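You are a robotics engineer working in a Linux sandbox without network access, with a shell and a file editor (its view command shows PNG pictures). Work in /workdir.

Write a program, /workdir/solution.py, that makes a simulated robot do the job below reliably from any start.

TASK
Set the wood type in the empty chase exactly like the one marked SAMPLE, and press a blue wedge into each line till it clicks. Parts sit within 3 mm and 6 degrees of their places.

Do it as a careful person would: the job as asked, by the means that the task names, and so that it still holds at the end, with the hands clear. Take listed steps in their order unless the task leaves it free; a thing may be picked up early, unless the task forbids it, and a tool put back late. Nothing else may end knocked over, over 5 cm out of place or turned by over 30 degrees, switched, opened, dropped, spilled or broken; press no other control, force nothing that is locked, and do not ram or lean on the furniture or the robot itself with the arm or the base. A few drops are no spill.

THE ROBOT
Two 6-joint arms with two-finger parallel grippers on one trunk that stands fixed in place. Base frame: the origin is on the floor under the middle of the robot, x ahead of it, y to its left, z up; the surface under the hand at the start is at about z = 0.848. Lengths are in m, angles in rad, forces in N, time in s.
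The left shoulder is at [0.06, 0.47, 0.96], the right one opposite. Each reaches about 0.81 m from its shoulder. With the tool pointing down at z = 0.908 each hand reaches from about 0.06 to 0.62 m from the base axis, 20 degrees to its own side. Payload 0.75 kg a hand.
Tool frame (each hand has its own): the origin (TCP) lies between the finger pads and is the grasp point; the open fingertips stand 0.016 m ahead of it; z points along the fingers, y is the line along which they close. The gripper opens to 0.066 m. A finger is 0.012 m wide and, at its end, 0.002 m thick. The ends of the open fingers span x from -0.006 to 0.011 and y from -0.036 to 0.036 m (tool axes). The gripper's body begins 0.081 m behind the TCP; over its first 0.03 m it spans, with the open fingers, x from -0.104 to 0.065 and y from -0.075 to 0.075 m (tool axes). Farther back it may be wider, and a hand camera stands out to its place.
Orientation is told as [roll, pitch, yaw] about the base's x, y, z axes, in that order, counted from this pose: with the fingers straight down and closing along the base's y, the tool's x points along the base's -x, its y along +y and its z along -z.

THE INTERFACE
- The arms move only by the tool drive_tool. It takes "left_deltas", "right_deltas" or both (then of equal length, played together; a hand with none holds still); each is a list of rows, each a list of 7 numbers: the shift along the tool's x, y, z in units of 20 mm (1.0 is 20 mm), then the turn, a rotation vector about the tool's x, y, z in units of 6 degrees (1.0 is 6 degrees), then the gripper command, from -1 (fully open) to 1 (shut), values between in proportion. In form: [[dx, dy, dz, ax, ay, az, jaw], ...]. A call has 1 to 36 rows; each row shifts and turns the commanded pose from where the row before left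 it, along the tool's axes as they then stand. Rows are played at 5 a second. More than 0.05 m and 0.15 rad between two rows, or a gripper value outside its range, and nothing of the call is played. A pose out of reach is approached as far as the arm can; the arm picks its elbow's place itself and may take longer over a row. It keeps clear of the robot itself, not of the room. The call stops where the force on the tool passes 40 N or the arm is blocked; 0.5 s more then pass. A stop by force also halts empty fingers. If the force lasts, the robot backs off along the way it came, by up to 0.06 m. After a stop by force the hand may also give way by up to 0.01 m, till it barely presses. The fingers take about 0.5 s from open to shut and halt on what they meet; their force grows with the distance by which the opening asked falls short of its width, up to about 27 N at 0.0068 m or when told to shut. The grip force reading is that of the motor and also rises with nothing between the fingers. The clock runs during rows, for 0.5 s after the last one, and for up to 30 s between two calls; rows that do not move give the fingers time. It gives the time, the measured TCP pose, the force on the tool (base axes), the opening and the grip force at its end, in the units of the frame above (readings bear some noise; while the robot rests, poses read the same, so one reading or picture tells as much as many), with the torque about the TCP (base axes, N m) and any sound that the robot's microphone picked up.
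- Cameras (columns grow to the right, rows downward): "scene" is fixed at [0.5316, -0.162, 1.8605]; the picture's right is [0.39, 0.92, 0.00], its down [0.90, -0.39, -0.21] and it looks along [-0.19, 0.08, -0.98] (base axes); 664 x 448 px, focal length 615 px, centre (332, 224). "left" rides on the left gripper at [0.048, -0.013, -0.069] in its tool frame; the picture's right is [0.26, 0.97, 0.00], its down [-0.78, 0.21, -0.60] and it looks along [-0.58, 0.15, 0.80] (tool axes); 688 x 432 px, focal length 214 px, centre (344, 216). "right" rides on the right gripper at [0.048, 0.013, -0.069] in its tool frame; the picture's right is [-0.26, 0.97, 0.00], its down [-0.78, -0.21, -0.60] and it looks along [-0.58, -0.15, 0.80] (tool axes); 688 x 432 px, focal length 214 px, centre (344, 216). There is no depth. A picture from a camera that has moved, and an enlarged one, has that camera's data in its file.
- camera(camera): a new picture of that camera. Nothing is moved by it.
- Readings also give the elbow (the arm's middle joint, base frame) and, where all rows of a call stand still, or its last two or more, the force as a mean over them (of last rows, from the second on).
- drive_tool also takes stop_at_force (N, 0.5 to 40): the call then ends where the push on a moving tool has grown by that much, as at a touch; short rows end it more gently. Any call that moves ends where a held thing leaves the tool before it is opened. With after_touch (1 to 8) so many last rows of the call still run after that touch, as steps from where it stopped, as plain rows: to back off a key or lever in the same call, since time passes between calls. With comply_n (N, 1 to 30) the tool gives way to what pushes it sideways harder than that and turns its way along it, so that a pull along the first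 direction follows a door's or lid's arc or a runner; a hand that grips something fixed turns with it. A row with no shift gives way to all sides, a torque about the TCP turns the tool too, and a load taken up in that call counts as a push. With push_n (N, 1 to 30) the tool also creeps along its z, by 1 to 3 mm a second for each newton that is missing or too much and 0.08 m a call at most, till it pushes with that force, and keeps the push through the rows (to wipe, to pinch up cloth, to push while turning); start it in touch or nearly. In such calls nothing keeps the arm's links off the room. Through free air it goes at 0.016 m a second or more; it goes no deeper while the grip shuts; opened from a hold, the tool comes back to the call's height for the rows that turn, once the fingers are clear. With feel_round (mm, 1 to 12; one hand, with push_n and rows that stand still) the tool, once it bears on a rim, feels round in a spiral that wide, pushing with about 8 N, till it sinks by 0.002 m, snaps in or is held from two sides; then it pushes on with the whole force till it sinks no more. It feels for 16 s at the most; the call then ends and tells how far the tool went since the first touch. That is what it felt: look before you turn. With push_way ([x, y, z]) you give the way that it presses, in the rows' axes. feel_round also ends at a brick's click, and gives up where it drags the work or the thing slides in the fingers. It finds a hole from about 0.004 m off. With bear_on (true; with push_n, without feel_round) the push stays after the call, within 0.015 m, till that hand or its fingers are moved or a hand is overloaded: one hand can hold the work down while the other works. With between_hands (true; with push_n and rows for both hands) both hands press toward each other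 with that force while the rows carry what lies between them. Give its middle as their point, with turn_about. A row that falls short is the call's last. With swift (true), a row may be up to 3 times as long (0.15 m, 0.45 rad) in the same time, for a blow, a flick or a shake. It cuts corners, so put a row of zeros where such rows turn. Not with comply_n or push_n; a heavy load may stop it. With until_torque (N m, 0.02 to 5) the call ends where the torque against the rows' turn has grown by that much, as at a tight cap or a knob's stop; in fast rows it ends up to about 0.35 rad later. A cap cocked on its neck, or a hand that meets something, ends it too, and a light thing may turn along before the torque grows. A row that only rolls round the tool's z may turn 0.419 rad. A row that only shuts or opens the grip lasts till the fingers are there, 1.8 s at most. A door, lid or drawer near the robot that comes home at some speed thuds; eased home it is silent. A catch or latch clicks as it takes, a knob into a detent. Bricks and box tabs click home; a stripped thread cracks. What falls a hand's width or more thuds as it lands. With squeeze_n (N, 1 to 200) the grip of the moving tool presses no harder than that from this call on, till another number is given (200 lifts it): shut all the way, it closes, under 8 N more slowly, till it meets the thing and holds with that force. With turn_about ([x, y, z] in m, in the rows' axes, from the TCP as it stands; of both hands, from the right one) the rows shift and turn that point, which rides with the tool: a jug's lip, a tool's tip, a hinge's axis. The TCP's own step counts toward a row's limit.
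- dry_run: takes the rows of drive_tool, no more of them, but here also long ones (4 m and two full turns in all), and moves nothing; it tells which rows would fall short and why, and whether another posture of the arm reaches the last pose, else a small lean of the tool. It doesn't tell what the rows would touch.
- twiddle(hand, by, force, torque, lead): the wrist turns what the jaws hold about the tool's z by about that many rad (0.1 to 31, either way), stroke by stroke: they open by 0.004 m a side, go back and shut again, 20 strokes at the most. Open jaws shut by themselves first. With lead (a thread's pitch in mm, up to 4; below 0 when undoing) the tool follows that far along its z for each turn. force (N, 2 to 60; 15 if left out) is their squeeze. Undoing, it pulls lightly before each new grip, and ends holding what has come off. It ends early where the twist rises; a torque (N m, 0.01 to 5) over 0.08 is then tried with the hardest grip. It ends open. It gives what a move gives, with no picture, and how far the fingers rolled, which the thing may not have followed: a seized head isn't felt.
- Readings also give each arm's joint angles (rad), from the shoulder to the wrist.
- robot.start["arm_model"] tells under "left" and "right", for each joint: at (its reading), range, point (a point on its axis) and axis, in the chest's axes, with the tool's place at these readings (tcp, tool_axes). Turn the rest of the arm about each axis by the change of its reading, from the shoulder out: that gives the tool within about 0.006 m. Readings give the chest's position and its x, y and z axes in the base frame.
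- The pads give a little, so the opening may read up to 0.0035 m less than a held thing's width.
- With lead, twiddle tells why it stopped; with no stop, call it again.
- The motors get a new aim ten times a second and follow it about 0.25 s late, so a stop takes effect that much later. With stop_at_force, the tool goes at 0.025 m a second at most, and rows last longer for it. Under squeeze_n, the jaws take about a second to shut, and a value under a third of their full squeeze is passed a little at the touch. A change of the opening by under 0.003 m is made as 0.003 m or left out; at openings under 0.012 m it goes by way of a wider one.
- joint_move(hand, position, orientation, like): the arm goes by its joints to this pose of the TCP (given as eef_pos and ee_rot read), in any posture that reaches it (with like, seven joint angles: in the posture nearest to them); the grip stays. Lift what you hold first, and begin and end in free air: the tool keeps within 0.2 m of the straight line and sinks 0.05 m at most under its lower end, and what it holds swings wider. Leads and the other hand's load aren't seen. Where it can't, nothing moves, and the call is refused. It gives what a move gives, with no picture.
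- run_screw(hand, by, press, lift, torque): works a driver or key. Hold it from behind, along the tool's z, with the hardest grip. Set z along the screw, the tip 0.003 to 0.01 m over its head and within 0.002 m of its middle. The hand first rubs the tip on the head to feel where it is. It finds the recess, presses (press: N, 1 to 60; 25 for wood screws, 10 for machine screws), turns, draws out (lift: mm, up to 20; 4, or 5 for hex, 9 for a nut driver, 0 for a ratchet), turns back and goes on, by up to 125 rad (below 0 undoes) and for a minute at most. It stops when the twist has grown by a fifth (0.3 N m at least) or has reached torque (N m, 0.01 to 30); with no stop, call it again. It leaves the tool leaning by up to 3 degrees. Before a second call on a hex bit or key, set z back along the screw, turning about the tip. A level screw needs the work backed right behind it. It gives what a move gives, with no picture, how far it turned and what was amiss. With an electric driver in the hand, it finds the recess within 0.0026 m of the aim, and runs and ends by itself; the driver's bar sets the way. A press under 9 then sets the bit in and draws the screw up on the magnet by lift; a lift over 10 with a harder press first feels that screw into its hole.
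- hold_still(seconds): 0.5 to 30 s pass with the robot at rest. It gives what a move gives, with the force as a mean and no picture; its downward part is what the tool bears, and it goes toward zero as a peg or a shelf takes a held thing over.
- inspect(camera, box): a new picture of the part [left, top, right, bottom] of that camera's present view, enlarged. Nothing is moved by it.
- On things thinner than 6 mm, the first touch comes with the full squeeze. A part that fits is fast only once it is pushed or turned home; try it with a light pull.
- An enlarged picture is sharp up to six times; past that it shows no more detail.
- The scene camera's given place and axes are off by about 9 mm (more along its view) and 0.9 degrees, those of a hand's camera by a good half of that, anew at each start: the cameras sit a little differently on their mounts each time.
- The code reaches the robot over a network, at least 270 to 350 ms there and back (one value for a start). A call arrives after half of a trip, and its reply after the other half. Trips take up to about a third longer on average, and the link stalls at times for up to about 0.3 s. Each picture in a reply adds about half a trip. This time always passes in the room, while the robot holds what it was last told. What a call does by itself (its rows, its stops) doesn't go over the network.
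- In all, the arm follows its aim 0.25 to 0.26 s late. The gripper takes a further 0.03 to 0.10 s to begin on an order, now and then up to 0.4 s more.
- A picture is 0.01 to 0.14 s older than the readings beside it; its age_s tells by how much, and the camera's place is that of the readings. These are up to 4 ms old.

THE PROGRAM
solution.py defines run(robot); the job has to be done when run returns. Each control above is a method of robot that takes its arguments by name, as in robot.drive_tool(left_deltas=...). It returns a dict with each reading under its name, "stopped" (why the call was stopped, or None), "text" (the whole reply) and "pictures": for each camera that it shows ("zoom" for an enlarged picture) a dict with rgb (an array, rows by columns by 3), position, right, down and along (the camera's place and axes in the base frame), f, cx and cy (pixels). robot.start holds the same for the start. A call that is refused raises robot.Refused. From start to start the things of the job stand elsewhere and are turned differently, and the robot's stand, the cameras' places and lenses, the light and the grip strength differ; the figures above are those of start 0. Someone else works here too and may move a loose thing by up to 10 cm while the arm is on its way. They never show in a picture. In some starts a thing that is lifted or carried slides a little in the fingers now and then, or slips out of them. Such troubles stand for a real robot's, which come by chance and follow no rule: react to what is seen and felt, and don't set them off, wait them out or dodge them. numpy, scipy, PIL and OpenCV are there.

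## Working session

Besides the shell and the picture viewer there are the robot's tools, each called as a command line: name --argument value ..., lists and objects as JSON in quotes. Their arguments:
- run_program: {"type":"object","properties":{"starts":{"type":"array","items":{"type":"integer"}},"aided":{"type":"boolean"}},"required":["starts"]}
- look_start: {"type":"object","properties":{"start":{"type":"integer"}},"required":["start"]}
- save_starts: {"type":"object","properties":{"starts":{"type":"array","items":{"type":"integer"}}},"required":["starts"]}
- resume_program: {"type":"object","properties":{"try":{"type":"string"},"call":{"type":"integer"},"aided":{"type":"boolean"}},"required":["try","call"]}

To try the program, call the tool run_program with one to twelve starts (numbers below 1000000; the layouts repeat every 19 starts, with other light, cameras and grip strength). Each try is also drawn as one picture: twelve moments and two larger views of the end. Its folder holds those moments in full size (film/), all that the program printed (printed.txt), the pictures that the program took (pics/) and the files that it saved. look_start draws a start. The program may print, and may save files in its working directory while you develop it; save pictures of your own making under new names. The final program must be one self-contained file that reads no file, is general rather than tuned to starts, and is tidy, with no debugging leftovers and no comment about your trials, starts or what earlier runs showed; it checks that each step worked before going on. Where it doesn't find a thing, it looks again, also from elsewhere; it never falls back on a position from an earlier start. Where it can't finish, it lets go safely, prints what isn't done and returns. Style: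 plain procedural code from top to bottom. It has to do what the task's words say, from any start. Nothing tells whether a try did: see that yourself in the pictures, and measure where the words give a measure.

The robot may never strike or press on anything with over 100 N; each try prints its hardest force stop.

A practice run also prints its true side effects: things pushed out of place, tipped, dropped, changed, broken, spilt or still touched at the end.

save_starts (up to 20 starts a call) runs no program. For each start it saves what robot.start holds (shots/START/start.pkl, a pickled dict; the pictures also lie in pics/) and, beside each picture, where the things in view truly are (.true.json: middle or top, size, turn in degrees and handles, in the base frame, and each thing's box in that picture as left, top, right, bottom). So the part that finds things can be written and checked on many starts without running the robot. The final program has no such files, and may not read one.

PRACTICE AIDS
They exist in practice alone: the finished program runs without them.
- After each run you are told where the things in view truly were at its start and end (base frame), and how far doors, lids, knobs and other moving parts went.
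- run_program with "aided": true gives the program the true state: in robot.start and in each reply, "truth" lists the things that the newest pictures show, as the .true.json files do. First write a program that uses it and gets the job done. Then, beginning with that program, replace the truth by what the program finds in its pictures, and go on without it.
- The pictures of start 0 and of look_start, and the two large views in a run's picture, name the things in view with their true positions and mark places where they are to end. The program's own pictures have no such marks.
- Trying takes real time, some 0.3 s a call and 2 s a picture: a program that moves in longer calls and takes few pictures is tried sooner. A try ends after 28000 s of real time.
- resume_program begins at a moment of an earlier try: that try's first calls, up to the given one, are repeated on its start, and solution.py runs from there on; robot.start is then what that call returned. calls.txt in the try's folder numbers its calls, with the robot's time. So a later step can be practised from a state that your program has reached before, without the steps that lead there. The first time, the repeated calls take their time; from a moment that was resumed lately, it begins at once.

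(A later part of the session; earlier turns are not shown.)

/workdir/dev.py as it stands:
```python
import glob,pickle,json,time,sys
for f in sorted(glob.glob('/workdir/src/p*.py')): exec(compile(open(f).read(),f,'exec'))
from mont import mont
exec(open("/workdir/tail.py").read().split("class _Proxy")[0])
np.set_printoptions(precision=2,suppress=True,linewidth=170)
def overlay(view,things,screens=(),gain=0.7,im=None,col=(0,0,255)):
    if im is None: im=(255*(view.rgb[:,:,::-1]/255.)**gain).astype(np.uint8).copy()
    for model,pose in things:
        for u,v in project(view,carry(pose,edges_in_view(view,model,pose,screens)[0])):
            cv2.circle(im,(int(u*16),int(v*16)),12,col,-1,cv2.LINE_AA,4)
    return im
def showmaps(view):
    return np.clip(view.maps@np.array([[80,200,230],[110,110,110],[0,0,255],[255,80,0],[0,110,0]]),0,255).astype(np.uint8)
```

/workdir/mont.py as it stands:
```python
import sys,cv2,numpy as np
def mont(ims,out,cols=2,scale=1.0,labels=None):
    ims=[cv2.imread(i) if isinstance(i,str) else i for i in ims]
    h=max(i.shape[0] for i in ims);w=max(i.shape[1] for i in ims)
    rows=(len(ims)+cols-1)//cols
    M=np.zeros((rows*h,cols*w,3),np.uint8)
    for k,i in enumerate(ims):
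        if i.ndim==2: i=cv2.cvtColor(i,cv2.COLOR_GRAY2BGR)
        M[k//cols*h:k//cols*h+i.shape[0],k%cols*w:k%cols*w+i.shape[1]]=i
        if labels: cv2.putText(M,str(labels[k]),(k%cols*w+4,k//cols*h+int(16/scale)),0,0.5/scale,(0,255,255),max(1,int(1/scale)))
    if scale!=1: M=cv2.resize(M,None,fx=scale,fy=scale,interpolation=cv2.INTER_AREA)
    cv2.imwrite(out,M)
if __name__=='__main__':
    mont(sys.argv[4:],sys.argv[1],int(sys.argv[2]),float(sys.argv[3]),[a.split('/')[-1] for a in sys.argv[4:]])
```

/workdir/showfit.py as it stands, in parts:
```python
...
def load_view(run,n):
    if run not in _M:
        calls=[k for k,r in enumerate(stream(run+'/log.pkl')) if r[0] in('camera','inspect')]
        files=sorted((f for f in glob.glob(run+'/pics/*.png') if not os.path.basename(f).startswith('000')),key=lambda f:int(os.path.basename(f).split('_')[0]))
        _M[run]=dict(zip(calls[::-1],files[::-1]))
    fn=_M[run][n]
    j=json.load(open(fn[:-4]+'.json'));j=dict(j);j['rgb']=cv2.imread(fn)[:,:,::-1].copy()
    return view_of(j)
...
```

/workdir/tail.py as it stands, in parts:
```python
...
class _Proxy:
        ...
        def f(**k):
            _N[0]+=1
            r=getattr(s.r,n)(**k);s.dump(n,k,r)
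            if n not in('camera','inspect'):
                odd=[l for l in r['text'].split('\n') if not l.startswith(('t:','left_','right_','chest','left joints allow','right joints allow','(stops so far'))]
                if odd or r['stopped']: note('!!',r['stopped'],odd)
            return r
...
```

```bash
cd /workdir && cat src/p4_work.py; cat tail.py; cat build.sh; cat ed.py
```

```text
# ---------------------------------------------------------------- planning

def strain(job, hand, tools):
    """How unwelcome tool poses are to an arm; infinite where it can't take them."""
    q = joints_to_read(job, hand, tools)
    cost = 2 * ramp(q[..., 2], 0.95, 0.5) ** 2 + ramp(np.abs(q[..., 5]), 2.7, 2.95) ** 2
    able = (q[..., 2] > 0.5) & (np.abs(q[..., 5]) < 2.95) & (q[..., 1] < 1.17) & (q[..., 4] < 2.1) & (q[..., 4] > 0.3)
    return np.where(able, cost, np.inf)


def grasps_of(model):
    """Ways to hold an upright part by its top: tool poses in its frame, their widths and costs."""
    choices = [(quarter, tilt) for quarter in range(4) for tilt in np.radians(np.arange(-30, 46, 5))]
    tools = np.array([tool_over((0, 0, model.size[2] - 0.004), quarter * np.pi / 2, tilt) for quarter, tilt in choices])
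    quarters, tilts = np.array(choices).T
    return tools, np.where(quarters % 2, model.size[0], BODY), ((tilts - 0.26) / 0.35) ** 2 + 0.3 * (quarters % 2)


def crowding(tools, widths, others):
    """How nearly the open fingers would meet other parts; infinite where they would."""
    tip = np.array([(x, side * out, z) for side in (-1, 1)
                    for x, out, z in ((0, 0.001, 0.014), (0.01, 0.001, 0.014), (-0.003, 0.007, 0.002), (0.013, 0.007, 0.002))])
    tips = tip + np.sign(tip) * [0, 1, 0] * (widths[:, None, None] / 2 + 0.007)
    points = tips @ np.swapaxes(tools[..., :3, :3], -1, -2) + tools[..., None, :3, 3]
    room = np.full(tools.shape[:-2], 1.0)
    for model, pose in others:
        outside = np.abs(carry(inverse(pose), points) - [0, 0, model.size[2] / 2]) - model.size / 2
        room = np.minimum(room, outside.max(axis=-1).min(axis=-1))
    return np.where(room > -0.002, 4 * ramp(room, 0.008, -0.002) ** 2, np.inf)


def plan_move(job, model, pose, goals, goal_costs, others, across_only):
    """The cheapest way to take a part to one of the goals: (cost, hand, grasp, width, goal)."""
    tools, widths, costs = grasps_of(model)
    if across_only:
        costs = np.where(np.abs(tools[:, 1, 1]) > 0.9, costs + (tools[:, 0, 0] > 0), np.inf)
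    costs = costs + crowding(pose @ tools, widths, others)
    plans = []
    for hand in SIDE:
        total = costs + strain(job, hand, pose @ tools) + strain(job, hand, goals[:, None] @ tools) + goal_costs[:, None]
        g, k = np.unravel_index(total.argmin(), total.shape)
        plans.append((total[g, k], hand, tools[k], widths[k], goals[g]))
    return min(plans, key=lambda plan: plan[0])


def plan_relay(job, model, goal):
    """Poses on the tray, with what it would cost to set the part from each of them."""
    spots = np.array([shift(*point) for point in job.floor])[:, None] @ [turn("z", yaw) for yaw in job.upright + np.radians(np.arange(0, 360, 15))]
    spots = spots.reshape(-1, 4, 4)
    tools, _, costs = grasps_of(model)
    costs = np.where(np.abs(tools[:, 1, 1]) > 0.9, costs + (tools[:, 0, 0] > 0), np.inf)
    onward = np.full(len(spots), np.inf)
    for hand in SIDE:
        there = costs + strain(job, hand, goal @ tools)
        able = np.isfinite(there)
        if able.any():
            onward = np.minimum(onward, (there[able] + strain(job, hand, spots[:, None] @ tools[able])).min(axis=1))
    return spots, onward


def room_cost(job, spots, others):
    if not others:
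        return np.zeros(len(spots))
    distance = np.linalg.norm(spots[:, None, :2, 3] - [pose[:2, 3] for _, pose in others], axis=2).min(axis=1)
    askew = np.abs(np.sin(2 * (np.arctan2(spots[:, 1, 0], spots[:, 0, 0]) - job.upright)))
    distance = distance - 0.006 * askew
    return np.where(distance > 0.047, ramp(distance, 0.058, 0.047) ** 2, np.inf)


def plan_step(job, slot):
    """The next move toward filling a slot: (part, plan, whether it ends in the chase)."""
    goal, steps = job.chase @ slot.place, []
    spots, onward = plan_relay(job, slot.model, goal)
    spots, onward = spots[np.isfinite(onward)], onward[np.isfinite(onward)]
    for part in job.loose:
        if part[0] is not slot.model:
            continue
        others = [other for other in job.loose if other is not part]
        plan = plan_move(job, *part, goal[None], np.zeros(1), others, True)
        steps.append((plan[0], part, plan, True))
        if plan[0] < 1.5 or not len(spots):
            continue
        plan = plan_move(job, *part, spots, onward + room_cost(job, spots, others), others, False)
        steps.append((plan[0] + 1.0, part, plan, False))
        ideal = plan_move(job, *part, spots, onward, others, False)
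        if ideal[0] + 3 < plan[0] and others:
            blocker = min(others, key=lambda other: np.linalg.norm(other[1][:2, 3] - ideal[4][:2, 3]))
            rest = [other for other in job.loose if other is not blocker]
            away = np.array([frame(blocker[1][:3, :3], point) for point in job.floor])
            plan = plan_move(job, *blocker, away, room_cost(job, away, job.loose + [(None, ideal[4])]), rest, False)
            steps.append((ideal[0] + 4.0 if np.isfinite(plan[0]) else np.inf, blocker, plan, False))
    best = min(steps, key=lambda step: step[0], default=(np.inf,))
    return best[1:] if np.isfinite(best[0]) else None


# ---------------------------------------------------------------- handling the parts

def approach(job, hand, model, pose, grasp, beside, height, held=None):
    """Come down over a thing, looking at it, to a height above the grasp. Gives its pose or None."""
    arrived = False
    for _ in range(4):
        blur = np.sqrt(np.trace(apparent_doubt(job, hand, tool_now(job, hand))[1][:3, :3]) / 3)
        extra = 0.09 if blur > 0.008 else 0.0
        goal = raised(pose @ grasp, height + extra)
        move(job, hand, [goal]) if arrived else travel(job, hand, goal)
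        arrived = True
        seen = sight(job, hand, model, pose, beside, [(held[0], tool_now(job, hand) @ inverse(held[1]))] if held else ())
        if seen is None or not extra:
            return seen
    return None


def pick(job, hand, part, grasp, width):
    """Take a loose part. Gives the tool's measured pose in the part's frame, or None."""
    model, pose = part
    job.arms[hand].opening = width + 0.015
    seen = approach(job, hand, model, pose, grasp, [other for other in job.loose if other is not part], 0.032)
    if seen is None:
        return None
    goal = seen @ grasp
    settle(job, hand, raised(goal, 0.018), 0.002)
    move(job, hand, [goal], 0.008)
    ok = settle(job, hand, goal, 0.0018, 3)
    note("at grasp", ok, to_twist(inverse(goal) @ tool_now(job, hand)) * 1e3)
    grasp = inverse(seen) @ tool_now(job, hand)
    shut = set_jaws(job, hand, 0.0)
    note("shut", shut * 1e3, width * 1e3, job.reading[hand + "_gripper_force"])
    move(job, hand, [raised(goal, 0.04)], 0.015)
    return sight_held(job, hand, model, grasp)


def put_down(job, hand, model, grasp, width, spot):
    goal = spot @ grasp
    travel(job, hand, raised(goal, 0.03))
    grasp = sight_held(job, hand, model, grasp)
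    if grasp is None:
        return False
    goal = spot @ grasp
    move(job, hand, [raised(goal, 0.008)], 0.01)
    for depth in (0.003, 0.007, 0.011):
        move(job, hand, [raised(goal, -depth)], 0.005, press=0.0)
        note("put", depth * 1e3, to_twist(inverse(spot) @ tool_now(job, hand) @ inverse(grasp)) * 1e3, job.reading[hand + "_contact_force"])
        if tool_now(job, hand)[2, 3] > goal[2, 3] - depth + 0.002:
            break
    set_jaws(job, hand, width + 0.015)
    move(job, hand, [raised(tool_now(job, hand), 0.035)], 0.012)
    job.loose.insert(0, (model, spot))
    return True


def seat(job, hand, model, grasp, place, way):
    """Tip the held part in against one wall of its line, level it, close it up and lower it."""
    wall = np.sign(carry(inverse(place), shoulder(hand))[1])
    edge = shift(0, wall * BODY / 2, 0)

    def at(along, across, height, roll=0.0):
        return place @ shift(way * along, wall * across, height) @ edge @ turn("x", -wall * roll) @ inverse(edge) @ grasp

    def offset(tag):
        twist = to_twist(inverse(place) @ tool_now(job, hand) @ inverse(grasp))
        note(tag, twist * 1e3 * [way, wall, 1, 1, 1, 1], job.reading[hand + "_contact_force"])
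        return twist[:3] * [way, wall, 1]

    entry = 0.0 if model.colour == BLUE else 0.008
    move(job, hand, [at(0.008, -0.003, 0.014, 0.14)], 0.008)
    settle(job, hand, at(entry, -0.003, 0.014, 0.14))
    offset("hover")
    move(job, hand, [at(entry, -0.003, 0.002, 0.14)], 0.003, press=0.0)
    offset("dip")
    move(job, hand, [at(entry, -0.002, 0.001, 0.14), at(entry, 0.002, 0.001, 0.13)], 0.002, press=0.0)
    offset("wall")
    move(job, hand, [at(entry, 0.002, 0.001, 0.1), at(entry, 0.0005, 0.001)], 0.002, press=0.0)
    _, across, height = offset("level")
    if height > 0.006 or abs(across) > 0.003:
        return False
    if model.colour == BLUE:
        clicks = job.clicks
        for force in (4, 8, 12, 16, 20, 25, 30):
            ok = move(job, hand, [at(0.0005, 0.0, 0.0)], 0.003, press=force)
            offset("press%d" % force)
            if job.clicks > clicks or not ok:
                break
        move(job, hand, [tool_now(job, hand)], press=0.0)
        offset("relaxed")
        return True
    move(job, hand, [at(-0.003, 0.0, 0.0015), at(-0.002, 0.0, -0.002)], 0.003, press=0.0)
    offset("slid")
    return True


def set_part(job, hand, line, slot, grasp):
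    model = slot.model
    way = np.sign(line[-1].place[0, 3])
    entry = slot.place @ shift(way * 0.008, 0, 0)
    for _ in range(3):
        chase = approach(job, hand, job.frame, job.chase, entry @ grasp, parts_set(job, job.chase), 0.035, (model, grasp))
        grasp = sight_held(job, hand, model, grasp)
        if chase is None or grasp is None:
            return False
        if seat(job, hand, model, grasp, chase @ slot.place, way):
            break
        note("RETRY")
        move(job, hand, [raised(tool_now(job, hand), 0.03)], 0.008)
    else:
        return False
    set_jaws(job, hand, 0.042)
    move(job, hand, [raised(chase @ slot.place @ grasp, 0.035)], 0.012)
    slot.pose = slot.place
    chase = sight(job, hand, job.frame, chase, parts_set(job, chase))
    if chase is not None:
        seen = sight(job, hand, model, chase @ slot.place, [p for p in parts_set(job, chase)][:-1])
        if seen is not None:
            note("RESULT", to_twist(inverse(chase @ slot.place) @ seen) * 1e3)
    return True


def run(robot):
    job = SimpleNamespace(robot=robot, reading=robot.start, clicks=0, frame=chase_model(), table=0.85, loose=[], upright=None, lines=[],
                          scene_pose=view_of(robot.start["pictures"]["scene"]).pose,
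                          arms={hand: new_arm(robot.start, hand) for hand in SIDE})
    for hand in SIDE:
        calibrate(job, hand)
        park(job, hand)
    note("sample", read_sample(job), [[round(s.model.size[0] * 1e3, 1) for s in line] for line in job.lines], len(job.kinds))
    for line in job.lines:
        for slot in line:
            for attempt in range(6):
                survey(job)
                job.chase, share = fit_chase(scene_view(job, job.chase[:3, 3], 0.27), job.frame, job.chase, 1e-5, parts_set(job, job.chase))
                step = plan_step(job, slot)
                note("survey", len(job.loose), job.chase[:2, 3] * 1e3, np.degrees(yaw_of(job.chase)), share)
                if step is None:
                    note("NO STEP")
                    return
                part, (cost, hand, grasp, width, goal), final = step
                note("STEP", hand, part[0].size[0] * 1e3, part[1][:2, 3] * 1e3, goal[:2, 3] * 1e3, "cost", cost, "tilt", np.degrees(np.arcsin(grasp[2, 0])), final)
                grasp = pick(job, hand, part, grasp, width)
                if grasp is not None:
                    ok = set_part(job, hand, line, slot, grasp) if final else put_down(job, hand, part[0], grasp, width, goal)
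                    if not ok:
                        return
                elif job.arms[hand].opening == 0:
                    return
                park(job, hand)
                if slot.pose is not None:
                    break
            else:
                return
    for hand in SIDE:
        note(hand, job.arms[hand].errors * 1e3)


# ---- development harness
import pickle as _pk, time as _time, traceback as _tb
_N=[0]
def _fmt(a):
    if isinstance(a,np.ndarray): return '['+' '.join('%.1f'%x for x in a.ravel())+']'
    if isinstance(a,(float,np.floating)): return '%.2f'%a
    if isinstance(a,(list,tuple)): return '('+' '.join(_fmt(x) for x in a)+')'
    return str(a)
def note(*a,view=None):
    print('#%d'%_N[0],*[_fmt(x) for x in a],flush=True,file=_N[2] if _N[2:] else None)
    if view is not None and _N[1:]:
        v,m,p,s=view
        _pk.dump((_N[0],a[0],v.pose,v.tool,v.opening,m if m.colour!=DARK else None,p,[(x.corners,y) for x,y in s]),_N[1]);_N[1].flush()
class _Proxy:
    def __init__(s,r):
        s.r=r;s.start=r.start;s.Refused=r.Refused;s.f=open('log.pkl','wb');s.dump('start',{},r.start);_N.append(open('fits.pkl','wb'));_N.append(open('notes.txt','w'))
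    def dump(s,n,k,r):
        r=dict(r);r['pictures']={c:{a:b for a,b in p.items() if a!='rgb'} for c,p in r.get('pictures',{}).items()}
        _pk.dump((n,k,r),s.f);s.f.flush()
    def __getattr__(s,n):
        def f(**k):
            _N[0]+=1
            r=getattr(s.r,n)(**k);s.dump(n,k,r)
            if n not in('camera','inspect'):
                odd=[l for l in r['text'].split('\n') if not l.startswith(('t:','left_','right_','chest','left joints allow','right joints allow','(stops so far'))]
                if odd or r['stopped']: note('!!',r['stopped'],odd)
            return r
        return f
_run=run
def run(robot):
    try: _run(_Proxy(robot))
    finally: note('cpu',_time.process_time())
#!/bin/bash
cd /workdir; cat src/p*.py $1 tail.py > solution.py; python3 -m py_compile solution.py
import glob
def rep(old,new,count=1):
    hits=[f for f in sorted(glob.glob('/workdir/src/p*.py')) if old in open(f).read()]
    assert len(hits)==1,('hits',hits,old[:80])
    s=open(hits[0]).read(); assert count==0 or s.count(old)==count,(s.count(old),old[:80])
    open(hits[0],'w').write(s.replace(old,new))
def redef(name,new):
    import re
    for f in sorted(glob.glob('/workdir/src/p*.py')):
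        s=open(f).read();m=re.search(r'^def '+name+r'\(.*?(?=^\S|\Z)',s[:],re.S|re.M) if False else None
        i=s.find('\ndef '+name+'(')
        if i<0: continue
        j=s.find('\n\n\n',i+1)
        j=len(s) if j<0 else j+3
        open(f,'w').write(s[:i+1]+(new.strip('\n')+'\n\n\n' if new.strip() else '')+s[j:]);return
    raise KeyError(name)
```

```bash
cd /workdir && cat sm.py; cat nt.sh; cat showfit.py; cat an.py; cat t4.py; ls runs | tail -30; grep -m2 "stops so far" runs/010_start2/notes.txt | cut -c1-400
```

```text
import sys,glob,re,numpy as np
np.set_printoptions(precision=1,suppress=True,linewidth=170)
S={}
for f in sorted(glob.glob('/workdir/runs/'+sys.argv[1]+'*/notes.txt')):
    L=open(f).read().split('\n');print('==',f.split('/')[3],'steps',sum('STEP' in l for l in L),'snap at',[L[i+1].split()[1] for i,l in enumerate(L) if 'snap' in l])
    for l in L:
        w=l.split()
        if len(w)<2: continue
        m=re.search(r'\[(.*?)\]',l)
        if m and w[1] in('hover','dip','wall','level','slid','RESULT','at','put','held','relaxed'): S.setdefault(w[1],[]).append([float(x) for x in m.group(1).split()])
        bad=w[1] in('sight','held') and (float(w[-2])<0.62 or float(w[-1])<0.82)
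        if w[1]=='held' and (np.abs(S['held'][-1][:3]).max()>2.5 or abs(S['held'][-1][4])>60): bad=True
        if bad or (w[1]=='!!' and 'snap' not in l) or w[1].isupper() and w[1] not in('STEP','RESULT'): print('  ',l[:150])
if len(sys.argv)>2:
  for k,v in S.items():
    v=np.array(v);print(k.ljust(7),len(v),'mean',v.mean(0)[:3],'sd',v.std(0),'min',v.min(0)[:3],'max',v.max(0)[:3])
#!/bin/bash
awk -v a=$2 -v b=$3 '{n=substr($1,2)+0; if(n>=a&&n<=b)print}' /workdir/runs/$1*/notes.txt | sed 's/ None//' | cut -c1-170
exec(open('/workdir/dev.py').read())
import os
_M={}
def stream(fn):
    out=[]
    with open(fn,'rb') as f:
        while True:
            try: out.append(pickle.load(f))
            except Exception: return out
def load_view(run,n):
    if run not in _M:
        calls=[k for k,r in enumerate(stream(run+'/log.pkl')) if r[0] in('camera','inspect')]
        files=sorted((f for f in glob.glob(run+'/pics/*.png') if not os.path.basename(f).startswith('000')),key=lambda f:int(os.path.basename(f).split('_')[0]))
        _M[run]=dict(zip(calls[::-1],files[::-1]))
    fn=_M[run][n]
    j=json.load(open(fn[:-4]+'.json'));j=dict(j);j['rgb']=cv2.imread(fn)[:,:,::-1].copy()
    return view_of(j)
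def fit_view(run,rec):
    n,tag,pose,tool,opening,m,p,s=rec
    v=load_view(run,n);v.pose,v.tool,v.opening=pose,tool,opening
    return v,(m or CH),p,[(SimpleNamespace(corners=c),q) for c,q in s]
CH=chase_model()
if __name__=='__main__':
    run=glob.glob('/workdir/runs/'+sys.argv[1]+'*')[0];ns=[int(a) for a in sys.argv[2:]]
    ims=[]
    recs={r[0]:r for r in stream(run+'/fits.pkl')}
    os.system('rm -f /workdir/v/f.png');pc=[k for k,r in enumerate(stream(run+'/log.pkl')) if r[0] in('camera','inspect')]
    for n in ns:
        n=min(pc,key=lambda k:abs(k-n))
        if n in recs:
            v,m,p,s=fit_view(run,recs[n]);im=overlay(v,[(m,p)],s)
        else: im=overlay(load_view(run,n),[])
        im=cv2.resize(im,(688,432));cv2.putText(im,str(n),(5,22),0,0.8,(255,255,0),2);ims.append(im)
    c=1 if len(ims)==1 else 2 if len(ims)<=4 else 3
    while len(ims)%c: ims.append(ims[0]*0)
    out=np.vstack([np.hstack(ims[i:i+c]) for i in range(0,len(ims),c)])
    if c==3: out=cv2.resize(out,None,fx=0.7,fy=0.7,interpolation=cv2.INTER_AREA)
    cv2.imwrite('/workdir/v/f.png',out)
import sys
exec(open('/workdir/showfit.py').read().split("if __name__")[0])
def jac(hand,q):
    T=forward(hand,q);J=[]
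    for d in 1e-6*np.eye(6):
        t=to_twist(inverse(T)@forward(hand,q+d))/1e-6;J.append(np.r_[T[:3,:3]@t[:3],T[:3,:3]@t[3:]])
    return np.array(J).T
def pose_of(r,h): return frame(Rotation.from_euler("xyz", r[h+"_ee_rot"]).as_matrix()@DOWN,r[h+"_eef_pos"])
def track(run,h):
    L=stream(glob.glob('/workdir/runs/'+run+'*')[0]+'/log.pkl');aim=pose_of(L[0][2],h);out=[]
    for n,(name,k,r) in enumerate(L):
        if h+'_deltas' in k:
            for row in k[h+'_deltas']: aim=aim@from_twist(np.array(row[:6])*np.repeat([0.02,np.radians(6)],3))
            q=joints_for(h,pose_of(r,h));qa=joints_for(h,aim)
            out.append(SimpleNamespace(n=n,q=q,qa=qa,aim=aim,r=r,k=k,tau=jac(h,q).T@np.r_[r[h+'_contact_force'],r[h+'_torque']]))
    return out
class Fake:
    """scene camera replayed from the stored pictures of one stretch of calls without motion"""
    def __init__(s,run,n=None):
        run=glob.glob('/workdir/runs/'+run)[0];L=stream(run+'/log.pkl')
        sc=[k for k,r in enumerate(L) if r[1].get('camera')=='scene']
        n=sc[0] if n is None else min(sc,key=lambda k:abs(k-n))
        while n-1 in sc: n-=1
        ks=[]
        while n in sc: ks.append(n);n+=1
        s.views=sorted([load_view(run,k) for k in ks],key=lambda v:v.f)
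        s.start=L[0][2];s.p=s.start['pictures']['scene'];s.p['rgb']=cv2.imread(run+'/pics/000_scene.png')[:,:,::-1];s.last=[]
    def inspect(s,camera,box):
        _N[0]+=1
        H,W=s.p['rgb'].shape[:2];z=W/(box[2]-box[0]);p=dict(s.p);p['f']*=z;p['cx']=(p['cx']-box[0])*z;p['cy']=(p['cy']-box[1])*z
        im=np.zeros((H,W,3),np.uint8)
        for v in sorted(s.views,key=lambda v:min(v.f,p['f']*0.97)-1e-3*v.f):
            k=p['f']/v.f;M=np.array([[k,0,p['cx']-.5-k*v.centre[0]],[0,k,p['cy']-.5-k*v.centre[1]]])
            src=v.rgb if k>0.8 else cv2.GaussianBlur(v.rgb,(0,0),0.5/k)
            m=cv2.warpAffine(np.ones(v.rgb.shape[:2],np.float32),M,(W,H))>0.99
            im[m]=cv2.warpAffine(src,M,(W,H),flags=cv2.INTER_CUBIC,borderMode=cv2.BORDER_REPLICATE)[m]
        p['rgb']=im;s.last.append(p);return {'pictures':{'zoom':p,'scene':p}}
    def camera(s,camera): return s.inspect(camera,[0,0,*s.p['rgb'].shape[1::-1]])
exec(open('an.py').read())
for run in sys.argv[1:]:
    robot=Fake(run);_note=note;note=lambda *a,**k:_note(*a) if a[0] not in('measure','texts') else 0
    job = SimpleNamespace(robot=robot, reading=robot.start, clicks=0, frame=chase_model(), table=0.85,loose=[], upright=None, lines=[],scene_pose=view_of(robot.start["pictures"]["scene"]).pose)
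    print(run,read_sample(job),len(job.loose),np.array([k.size[0]*1e3 for k in job.kinds[1:]])-[27,29,31,23,24,19,13,28,26,25]);note=_note
    if len(sys.argv)==2: mont([robot.last[-3]['rgb'][:,:,::-1],robot.last[-2]['rgb'][:,:,::-1]],'v/f.png',2)
002_start1
003_start0
004_start0
005_start0
005_start10
005_start4
006_start0
007_start0
008_start0
008_start10
008_start4
009_start0
009_start10
009_start4
010_start1
010_start2
010_start3
010_start4
010_start5
010_start6
#319 !! stopped in row 2 (right hand): the force on the tool passed its limit at 40 N (the readings are from after the stop); the commanded pose is now the measured one (stops so far: 1, the hardest at 40 N stopped in row 2 (right hand): the force on the tool passed its limit at 40 N (the readings are from after the stop); the commanded pose is now the measured one)
#320 !! None (stops so far: 1, the hardest at 40 N)
```

```bash
cd /workdir && time python3 t4.py 010_start1 010_start4 010_start6 2>&1 | cut -c1-200 | tail -60
```

```text
#9 squarish ((0.53 0.83) (1.00 0.93))
#9 doubtful 24.25 [390.9 140.1] 0.83 0.78
#9 doubtful 31.25 [335.8 85.2] 0.84 0.80
#9 doubtful 25.25 [447.6 86.6] 0.84 0.95
#9 doubtful 31.25 [446.8 139.9] 0.80 0.66
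#9 doubtful 23.50 [337.2 -23.3] 0.85 0.93
#9 doubtful 19.00 [391.8 86.0] 0.84 0.70
010_start1 False 15 [ 0.38  0.25  0.25  0.88  0.12  0.38 -2.    0.    0.5   0.25]
#23 doubtful 31.25 [437.3 244.5] 0.85 0.64
#24 squarish ((1.00 0.96) (0.74 0.87))
#24 doubtful 31.25 [377.0 139.9] 0.83 0.72
010_start4 True 19 [ 0.25 -0.    0.12  0.38 -0.12  0.25  1.    0.75  1.25  0.25]
#43 squarish ((0.81 0.95) (0.53 0.90))
010_start6 True 19 [-0.12 -0.38 -0.25 -0.25 -0.38 -0.25  0.    0.12  0.12 -0.25]
real	0m19.445s
user	0m21.575s
sys	0m1.251s
```

```bash
cd /workdir && for s in 1 4 6; do echo == $s; cut -c1-200 runs/010_start$s/notes.txt; done; cat dev.py | head -50
```

```text
== 1
#6 mount left [4.7 1.7 4.0 -3.4 2.2 -4.5] 1.00
#13 mount right [-2.3 -3.2 3.5 1.1 1.5 4.8] 1.00
#20 texts (((1 2 3 4 5 0) -1) ((6 4 3 7 2 6 0) -1) ((5 8 9 3 10 0) -1))
#23 squarish ((0.53 0.84) (1.00 0.93))
#23 doubtful 31.25 [335.8 85.2] 0.84 0.80
#23 doubtful 24.50 [391.0 140.1] 0.83 0.79
#23 doubtful 23.25 [337.2 -23.2] 0.84 0.88
#23 doubtful 31.25 [446.8 140.0] 0.80 0.66
#24 measure 24.50 [-14.5 12.9] 27.38 1
#25 measure 31.25 [-15.9 13.2] 29.12 1
#26 measure 31.25 [-15.8 15.5] 31.25 1
#27 measure 23.25 [-12.0 11.9] 23.88 1
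#28 measure 24.50 [-12.2 12.0] 24.25 1
#29 measure 18.75 [-9.5 9.8] 19.25 1
#29 sample False () 11
#29 left [0.0 0.0 0.0 0.0 0.0 0.0 0.0 0.0 0.0 0.0 0.0 0.0 0.0 0.0 0.0 0.0]
#29 right [0.0 0.0 0.0 0.0 0.0 0.0 0.0 0.0 0.0 0.0 0.0 0.0 0.0 0.0 0.0 0.0]
#29 cpu 4.69
== 4
#6 mount left [4.4 2.1 -1.4 -1.1 -0.0 -4.9] 1.00
#13 mount right [-12.1 1.3 -12.3 -0.9 -0.3 1.8] 0.99
#20 texts (((1 2 3 4 5 0) -1) ((6 4 3 7 2 6 0) -1) ((5 8 9 3 10 0) -1))
#22 doubtful 31.50 [437.3 244.4] 0.85 0.63
#23 squarish ((1.00 0.95) (0.74 0.88))
#23 doubtful 31.50 [377.0 139.7] 0.82 0.71
#24 measure 24.75 [-13.6 13.9] 27.50 1
#25 measure 31.50 [-15.2 13.6] 28.87 1
#26 measure 31.25 [-15.6 15.5] 31.12 1
#27 measure 23.75 [-11.5 11.9] 23.38 1
#28 measure 23.50 [-12.0 12.0] 24.00 1
#29 measure 19.00 [-9.6 9.5] 19.12 1
#29 sample False () 11
#29 left [0.0 0.0 0.0 0.0 0.0 0.0 0.0 0.0 0.0 0.0 0.0 0.0 0.0 0.0 0.0 0.0]
#29 right [0.0 0.0 0.0 0.0 0.0 0.0 0.0 0.0 0.0 0.0 0.0 0.0 0.0 0.0 0.0 0.0]
#29 cpu 4.63
== 6
#6 mount left [1.7 3.9 -1.6 -3.6 2.1 -0.3] 1.00
#13 mount right [6.3 -1.8 -4.7 -0.1 2.5 -7.2] 0.99
#20 texts (((1 2 3 4 5 0) -1) ((6 4 3 7 2 6 0) -1) ((5 8 9 3 10 0) -1))
#23 measure 25.00 [-13.9 13.0] 26.88 1
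#24 measure 31.50 [-15.1 13.5] 28.62 1
#25 measure 31.00 [-15.2 15.5] 30.75 1
#26 measure 23.50 [-11.6 11.1] 22.75 1
#27 measure 23.75 [-12.0 11.6] 23.62 1
#28 measure 19.00 [-9.4 9.2] 18.62 1
#29 measure 11.00 [-6.5 6.5] 13.00 1
#29 sample False () 11
#29 left [0.0 0.0 0.0 0.0 0.0 0.0 0.0 0.0 0.0 0.0 0.0 0.0 0.0 0.0 0.0 0.0]
#29 right [0.0 0.0 0.0 0.0 0.0 0.0 0.0 0.0 0.0 0.0 0.0 0.0 0.0 0.0 0.0 0.0]
#29 cpu 4.85
import glob,pickle,json,time,sys
for f in sorted(glob.glob('/workdir/src/p*.py')): exec(compile(open(f).read(),f,'exec'))
from mont import mont
exec(open("/workdir/tail.py").read().split("class _Proxy")[0])
np.set_printoptions(precision=2,suppress=True,linewidth=170)
def overlay(view,things,screens=(),gain=0.7,im=None,col=(0,0,255)):
    if im is None: im=(255*(view.rgb[:,:,::-1]/255.)**gain).astype(np.uint8).copy()
    for model,pose in things:
        for u,v in project(view,carry(pose,edges_in_view(view,model,pose,screens)[0])):
            cv2.circle(im,(int(u*16),int(v*16)),12,col,-1,cv2.LINE_AA,4)
    return im
def showmaps(view):
    return np.clip(view.maps@np.array([[80,200,230],[110,110,110],[0,0,255],[255,80,0],[0,110,0]]),0,255).astype(np.uint8)
```

```bash
cd /workdir && sed -i "s/if not l.startswith(('t:','left_','right_','chest','left joints allow','right joints allow','(stops so far'))\]/if not l.startswith(('t:','left_','right_','chest','left joints allow','right joints allow')) and 'stops so far' not in l and l.strip()]/" tail.py && grep -n odd tail.py | head -2 && sed -i "s/(w\[1\]=='!!' and 'snap' not in l)/(w[1]=='!!' and 'snap' not in l and 'None (stops so far' not in l)/" sm.py && ./nt.sh 010_start2 55 80 | grep -v "stops so" && python3 showfit.py 010_start2 66 70 241 245 284 288
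```

```text
27:                odd=[l for l in r['text'].split('\n') if not l.startswith(('t:','left_','right_','chest','left joints allow','right joints allow')) and 'stops so far' not in l and l.strip()]
28:                if odd or r['stopped']: note('!!',r['stopped'],odd)
#56 put 3.00 [0.7 0.4 -0.4 3.0 -5.9 3.8] (-0.10 1.10 13.50)
#62 squarish ((0.77 0.96) (0.49 0.85))
#63 survey 19 [439.0 -87.1] -97.08 0.95
#63 STEP left 27.13 [508.0 243.8] [352.3 116.3] cost 0.93 tilt 15.00 False
#65 sight left 27.13 blur 3.15 [-2.8 -3.1 -2.4 24.8 35.0 0.3] 0.97 0.97
#67 at grasp True [0.9 -0.6 -1.3 4.2 0.1 4.9]
#68 shut 28.80 30.00 30.40
#70 held left 27.13 [2.2 0.4 -3.7 0.4 -0.5 0.8] 0.98 0.91
#72 held left 27.13 [-0.3 0.4 0.0 0.7 27.7 -1.3] 0.92 0.94
#74 put 3.00 [1.0 2.2 1.6 9.7 -9.0 -0.2] (1.90 0.70 11.60)
#80 squarish ((0.73 0.96) (0.50 0.85))
```

View /workdir/v/f.png

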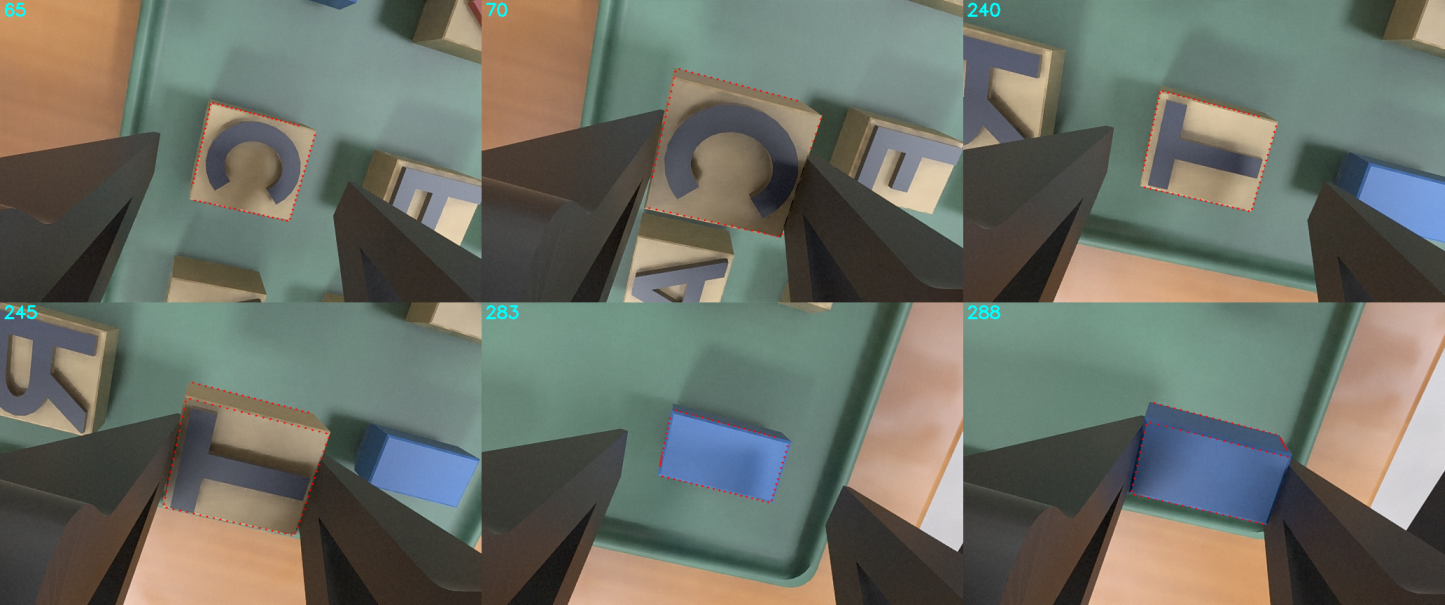

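```bash
cd /workdir && for s in 2 3 5; do echo == $s; grep -A1 " shut " runs/010_start$s/notes.txt | grep held | awk '{print $3,$4,$5,$6,$7,$9,$11,$12}' | sort -s -k1,1 | tr -d '[]' | awk '{printf "%s %s: %s %s %s r%s | ", substr($1,1,1),int($2),$3,$4,$5,$6} END{print ""}'; done; ./nt.sh 010_start2 296 360 | grep -v "stops so"
```

```text
== 2
l 26: 1.4 0.2 -1.0 r-6.2 | l 27: 2.2 0.4 -3.7 r-0.5 | l 28: 0.1 0.1 0.1 r57.5 | l 31: 0.3 0.1 -0.2 r-18.7 | l 22: -0.6 0.0 1.0 r7.8 | l 23: -0.6 0.3 -1.4 r64.4 | l 16: -0.2 0.5 -2.6 r129.5 | r 27: 0.4 0.0 0.4 r37.0 | r 28: 0.3 0.1 0.2 r12.3 | r 31: 0.4 0.0 -0.4 r16.8 | r 22: -0.3 0.0 -0.5 r-5.1 | r 23: -0.6 0.1 0.1 r16.9 | r 16: 0.9 -0.3 -1.4 r-2.5 | 
== 3
l 27: -0.9 1.1 2.0 r60.5 | l 29: 0.0 0.2 -0.0 r-12.6 | l 31: -0.4 0.2 0.1 r-5.0 | r 27: -0.2 -0.6 -0.9 r16.6 | r 29: -1.0 -0.4 0.5 r14.2 | r 31: 0.1 -0.4 -0.2 r13.2 | r 23: 0.3 -0.5 -0.2 r0.8 | r 24: -1.3 -0.4 0.8 r-3.1 | r 16: -0.5 -0.4 -0.1 r9.5 | 
== 5
l 27: 1.2 -1.5 -1.2 r30.4 | l 31: -0.4 -1.4 0.6 r25.0 | l 29: -1.3 -1.4 1.3 r15.5 | l 24: -2.2 -1.3 1.7 r17.5 | l 31: -0.5 -1.5 0.4 r27.6 | l 25: -1.4 -1.4 1.5 r16.3 | r 27: -0.7 -0.3 0.1 r8.2 | r 29: -0.1 0.0 0.8 r33.1 | r 31: 0.4 0.0 0.4 r34.5 | r 23: -0.9 -0.3 1.8 r30.2 | r 24: -1.5 -0.3 1.5 r46.2 | r 16: -0.5 0.0 0.1 r33.0 | r 19: -0.5 0.1 -0.2 r1.5 | r 23: -0.5 -0.4 0.6 r11.6 | r 31: -0.6 -0.0 0.3 r-8.8 | r 13: -1.8 -0.3 1.3 r37.2 | r 29: -0.9 0.0 0.3 r22.2 | r 19: -0.7 -0.3 0.6 r16.2 | r 16: -0.3 -0.0 0.4 r17.0 | r 24: -1.0 -0.3 1.6 r29.8 | r 28: -0.6 -0.3 1.0 r36.6 | r 26: -1.1 -0.3 1.1 r4.0 | r 31: -1.6 -0.3 1.6 r41.2 | r 25: -2.1 -0.3 0.5 r30.6 | r 16: -1.1 0.0 1.4 r-17.8 | 
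#298 squarish ((0.75 0.96) (0.52 0.85))
#299 survey 14 [439.7 -86.7] -97.04 0.95
#299 STEP right 16.00 [352.1 114.1] [499.5 -26.9] cost 0.61 tilt 30.00 True
#301 sight right 16.00 blur 2.19 [0.3 -2.4 -4.7 4.0 0.1 5.1] 1.00 1.00
#303 at grasp True [-0.4 1.1 0.2 1.3 -2.2 1.9]
#304 shut 28.80 30.00 30.50
#306 held right 16.00 [0.9 -0.3 -1.4 1.2 -2.5 -4.9] 1.00 1.00
#308 sight right 179.10 blur 2.14 [-0.0 0.3 1.4 1.4 -0.1 6.6] 0.85 0.99
#309 held right 16.00 [0.0 -0.3 -0.0 0.8 0.0 -6.1] 0.98 1.00
#311 hover [0.6 -2.4 16.3 142.1 5.5 2.8] (17.00 15.10 -1.30)
#312 dip [1.4 -3.0 7.1 141.0 11.8 -5.6] (6.70 6.60 7.80)
#313 wall [0.1 0.8 4.7 133.2 4.7 -5.9] (20.50 16.90 -2.40)
#314 level [1.1 0.7 2.8 8.3 -1.5 2.7] (-16.80 -14.00 0.30)
#315 press4 [0.7 1.0 0.8 -3.9 2.1 4.2] (0.80 -0.20 13.60)
#316 press8 [0.7 0.9 0.9 -5.6 3.2 1.1] (8.90 8.20 19.50)
#317 press12 [0.8 0.8 0.8 -3.9 3.1 0.2] (3.90 1.70 25.90)
#318 press16 [0.7 0.7 0.8 -3.9 3.1 0.2] (10.60 6.30 31.90)
#319 !! stopped in row 2 (right hand): the force on the tool passed its limit at 40 N (the readings are from after the stop); the commanded pose is now the measured one (
#319 press20 [1.0 0.9 0.8 -3.8 4.1 2.2] (-0.90 -1.70 1.40)
#320 relaxed [1.0 0.9 0.8 -3.8 4.1 2.2] (-8.40 -7.40 0.50)
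#323 sight right 179.10 blur 2.08 [-0.1 0.2 -0.1 2.9 2.3 0.7] 0.90 0.99
#324 sight right 16.00 blur 2.10 [-0.8 -0.3 0.4 -0.6 -0.3 10.4] 1.00 1.00
#324 RESULT [-0.3 -0.1 0.3 -0.6 -0.5 8.6]
#328 squarish ((0.75 0.96) (0.54 0.85))
#329 survey 13 [439.8 -86.7] -97.05 0.96
#329 STEP left 18.88 [389.6 284.0] [352.9 115.6] cost 0.62 tilt 15.00 False
#331 sight left 18.88 blur 2.06 [1.7 0.2 3.2 2.3 -26.1 -4.7] 1.00 0.92
#333 at grasp True [0.0 0.5 -0.4 2.8 -0.7 -1.3]
#334 shut 28.80 30.00 30.60
#336 held left 18.88 [-1.3 0.0 0.9 -0.2 -10.1 -0.3] 0.97 0.88
#338 held left 18.88 [0.1 0.0 -0.2 0.6 0.8 0.2] 0.97 0.84
#340 put 3.00 [0.5 1.6 0.3 2.0 -3.8 -1.4] (3.40 -1.90 12.70)
#346 squarish ((0.74 0.96) (0.51 0.86))
#347 survey 12 [439.8 -86.6] -97.04 0.95
#347 STEP left 18.88 [458.2 182.7] [352.8 116.1] cost 0.62 tilt 15.00 False
#349 sight left 18.88 blur 2.20 [-0.9 0.6 1.7 7.0 -11.3 -2.9] 1.00 0.92
#351 at grasp True [0.3 -1.5 -0.1 5.3 2.0 -4.2]
#352 shut 28.80 30.00 29.50
#354 held left 18.88 [-1.3 0.3 0.8 2.5 22.0 0.1] 0.94 0.86
#356 held left 18.88 [0.7 0.3 -0.7 -4.3 -24.4 -0.9] 0.88 0.72
#356 held left 18.88 [3.1 -1.2 -4.6 -0.4 113.6 -0.8] 0.85 0.80
#356 cpu 46.72
```

```bash
cd /workdir && python3 showfit.py 010_start2 307 308 323 324 352 356
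```

```text
(no output)
```

View /workdir/v/f.png

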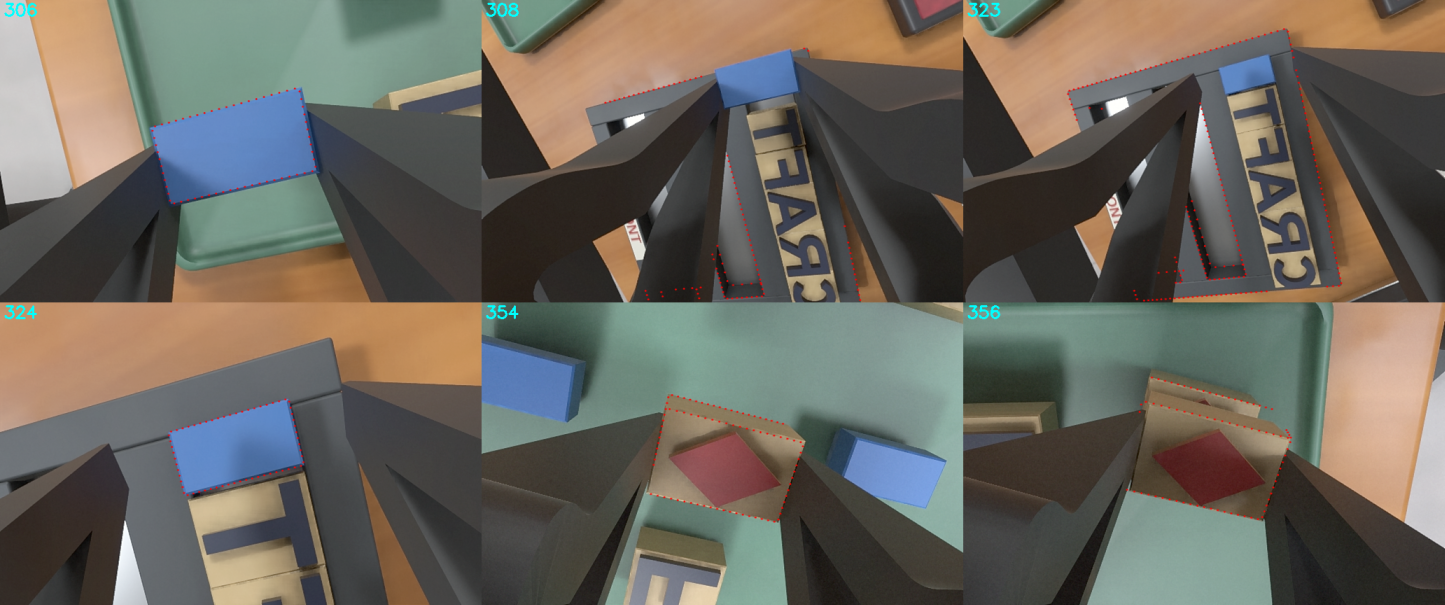

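```bash
cd /workdir && cat > t5.py <<'E'
exec(open('an.py').read())
ims=[]
for run,n in (('010_start2',345),('010_start6',22),('010_start1',22)):
    v=load_view(glob.glob('runs/'+run)[0],n);ims+=[v.rgb[:,:,::-1].copy(),showmaps(v)]
mont(ims,'v/f.png',2)
E
python3 t5.py; grep -n "STEP" runs/010_start3/notes.txt | tail -3; ./nt.sh 010_start3 225 300 | grep -E "press|held|relax|RESULT" | tail -14
```

```text
384:#458 STEP right 29.75 [469.9 31.4] [422.6 -129.7] cost 0.28 tilt 25.00 True
418:#485 STEP left 20.00 [527.3 82.1] [468.9 35.4] cost 0.59 tilt 25.00 False
438:#503 STEP right 20.00 [469.5 32.9] [420.0 -105.5] cost 0.28 tilt 25.00 True
#235 RESULT [-0.5 -0.2 -0.5 -2.9 -1.7 5.2]
#249 held right 16.00 [-0.5 -0.4 -0.1 0.5 9.5 4.5] 1.00 1.00
#252 held right 16.00 [-0.0 -1.0 0.0 3.1 -13.3 4.3] 1.00 1.00
#258 press4 [-0.6 0.2 -1.8 -5.9 -3.6 -6.4] (-11.90 -8.50 5.90)
#259 press8 [-0.8 0.1 -1.9 -3.5 -3.7 -3.2] (-3.50 -2.60 14.40)
#260 press12 [-0.7 -0.1 -2.1 -1.7 2.3 -3.3] (6.10 0.40 23.30)
#261 press16 [-0.7 -0.1 -2.1 -1.7 2.3 -3.3] (5.20 1.30 26.80)
#262 press20 [-0.7 -0.1 -2.2 -3.3 2.3 -4.1] (-3.00 -3.60 30.10)
#263 press25 [-0.8 -0.1 -2.3 -3.3 2.3 -4.1] (1.60 -1.20 37.70)
#264 press30 [-0.4 0.1 -1.7 -3.9 5.4 -4.5] (-3.50 -2.10 0.10)
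#265 relaxed [-0.5 0.0 -1.8 -3.9 5.4 -2.5] (0.50 0.80 1.80)
#269 RESULT [-0.1 -0.1 -0.2 -3.5 1.4 -25.7]
#282 held left 20.00 [-0.0 -0.1 -0.6 -2.8 -37.0 6.9] 0.91 0.83
#284 held left 20.00 [-0.8 0.2 0.6 -3.0 36.0 6.1] 0.71 0.89
```

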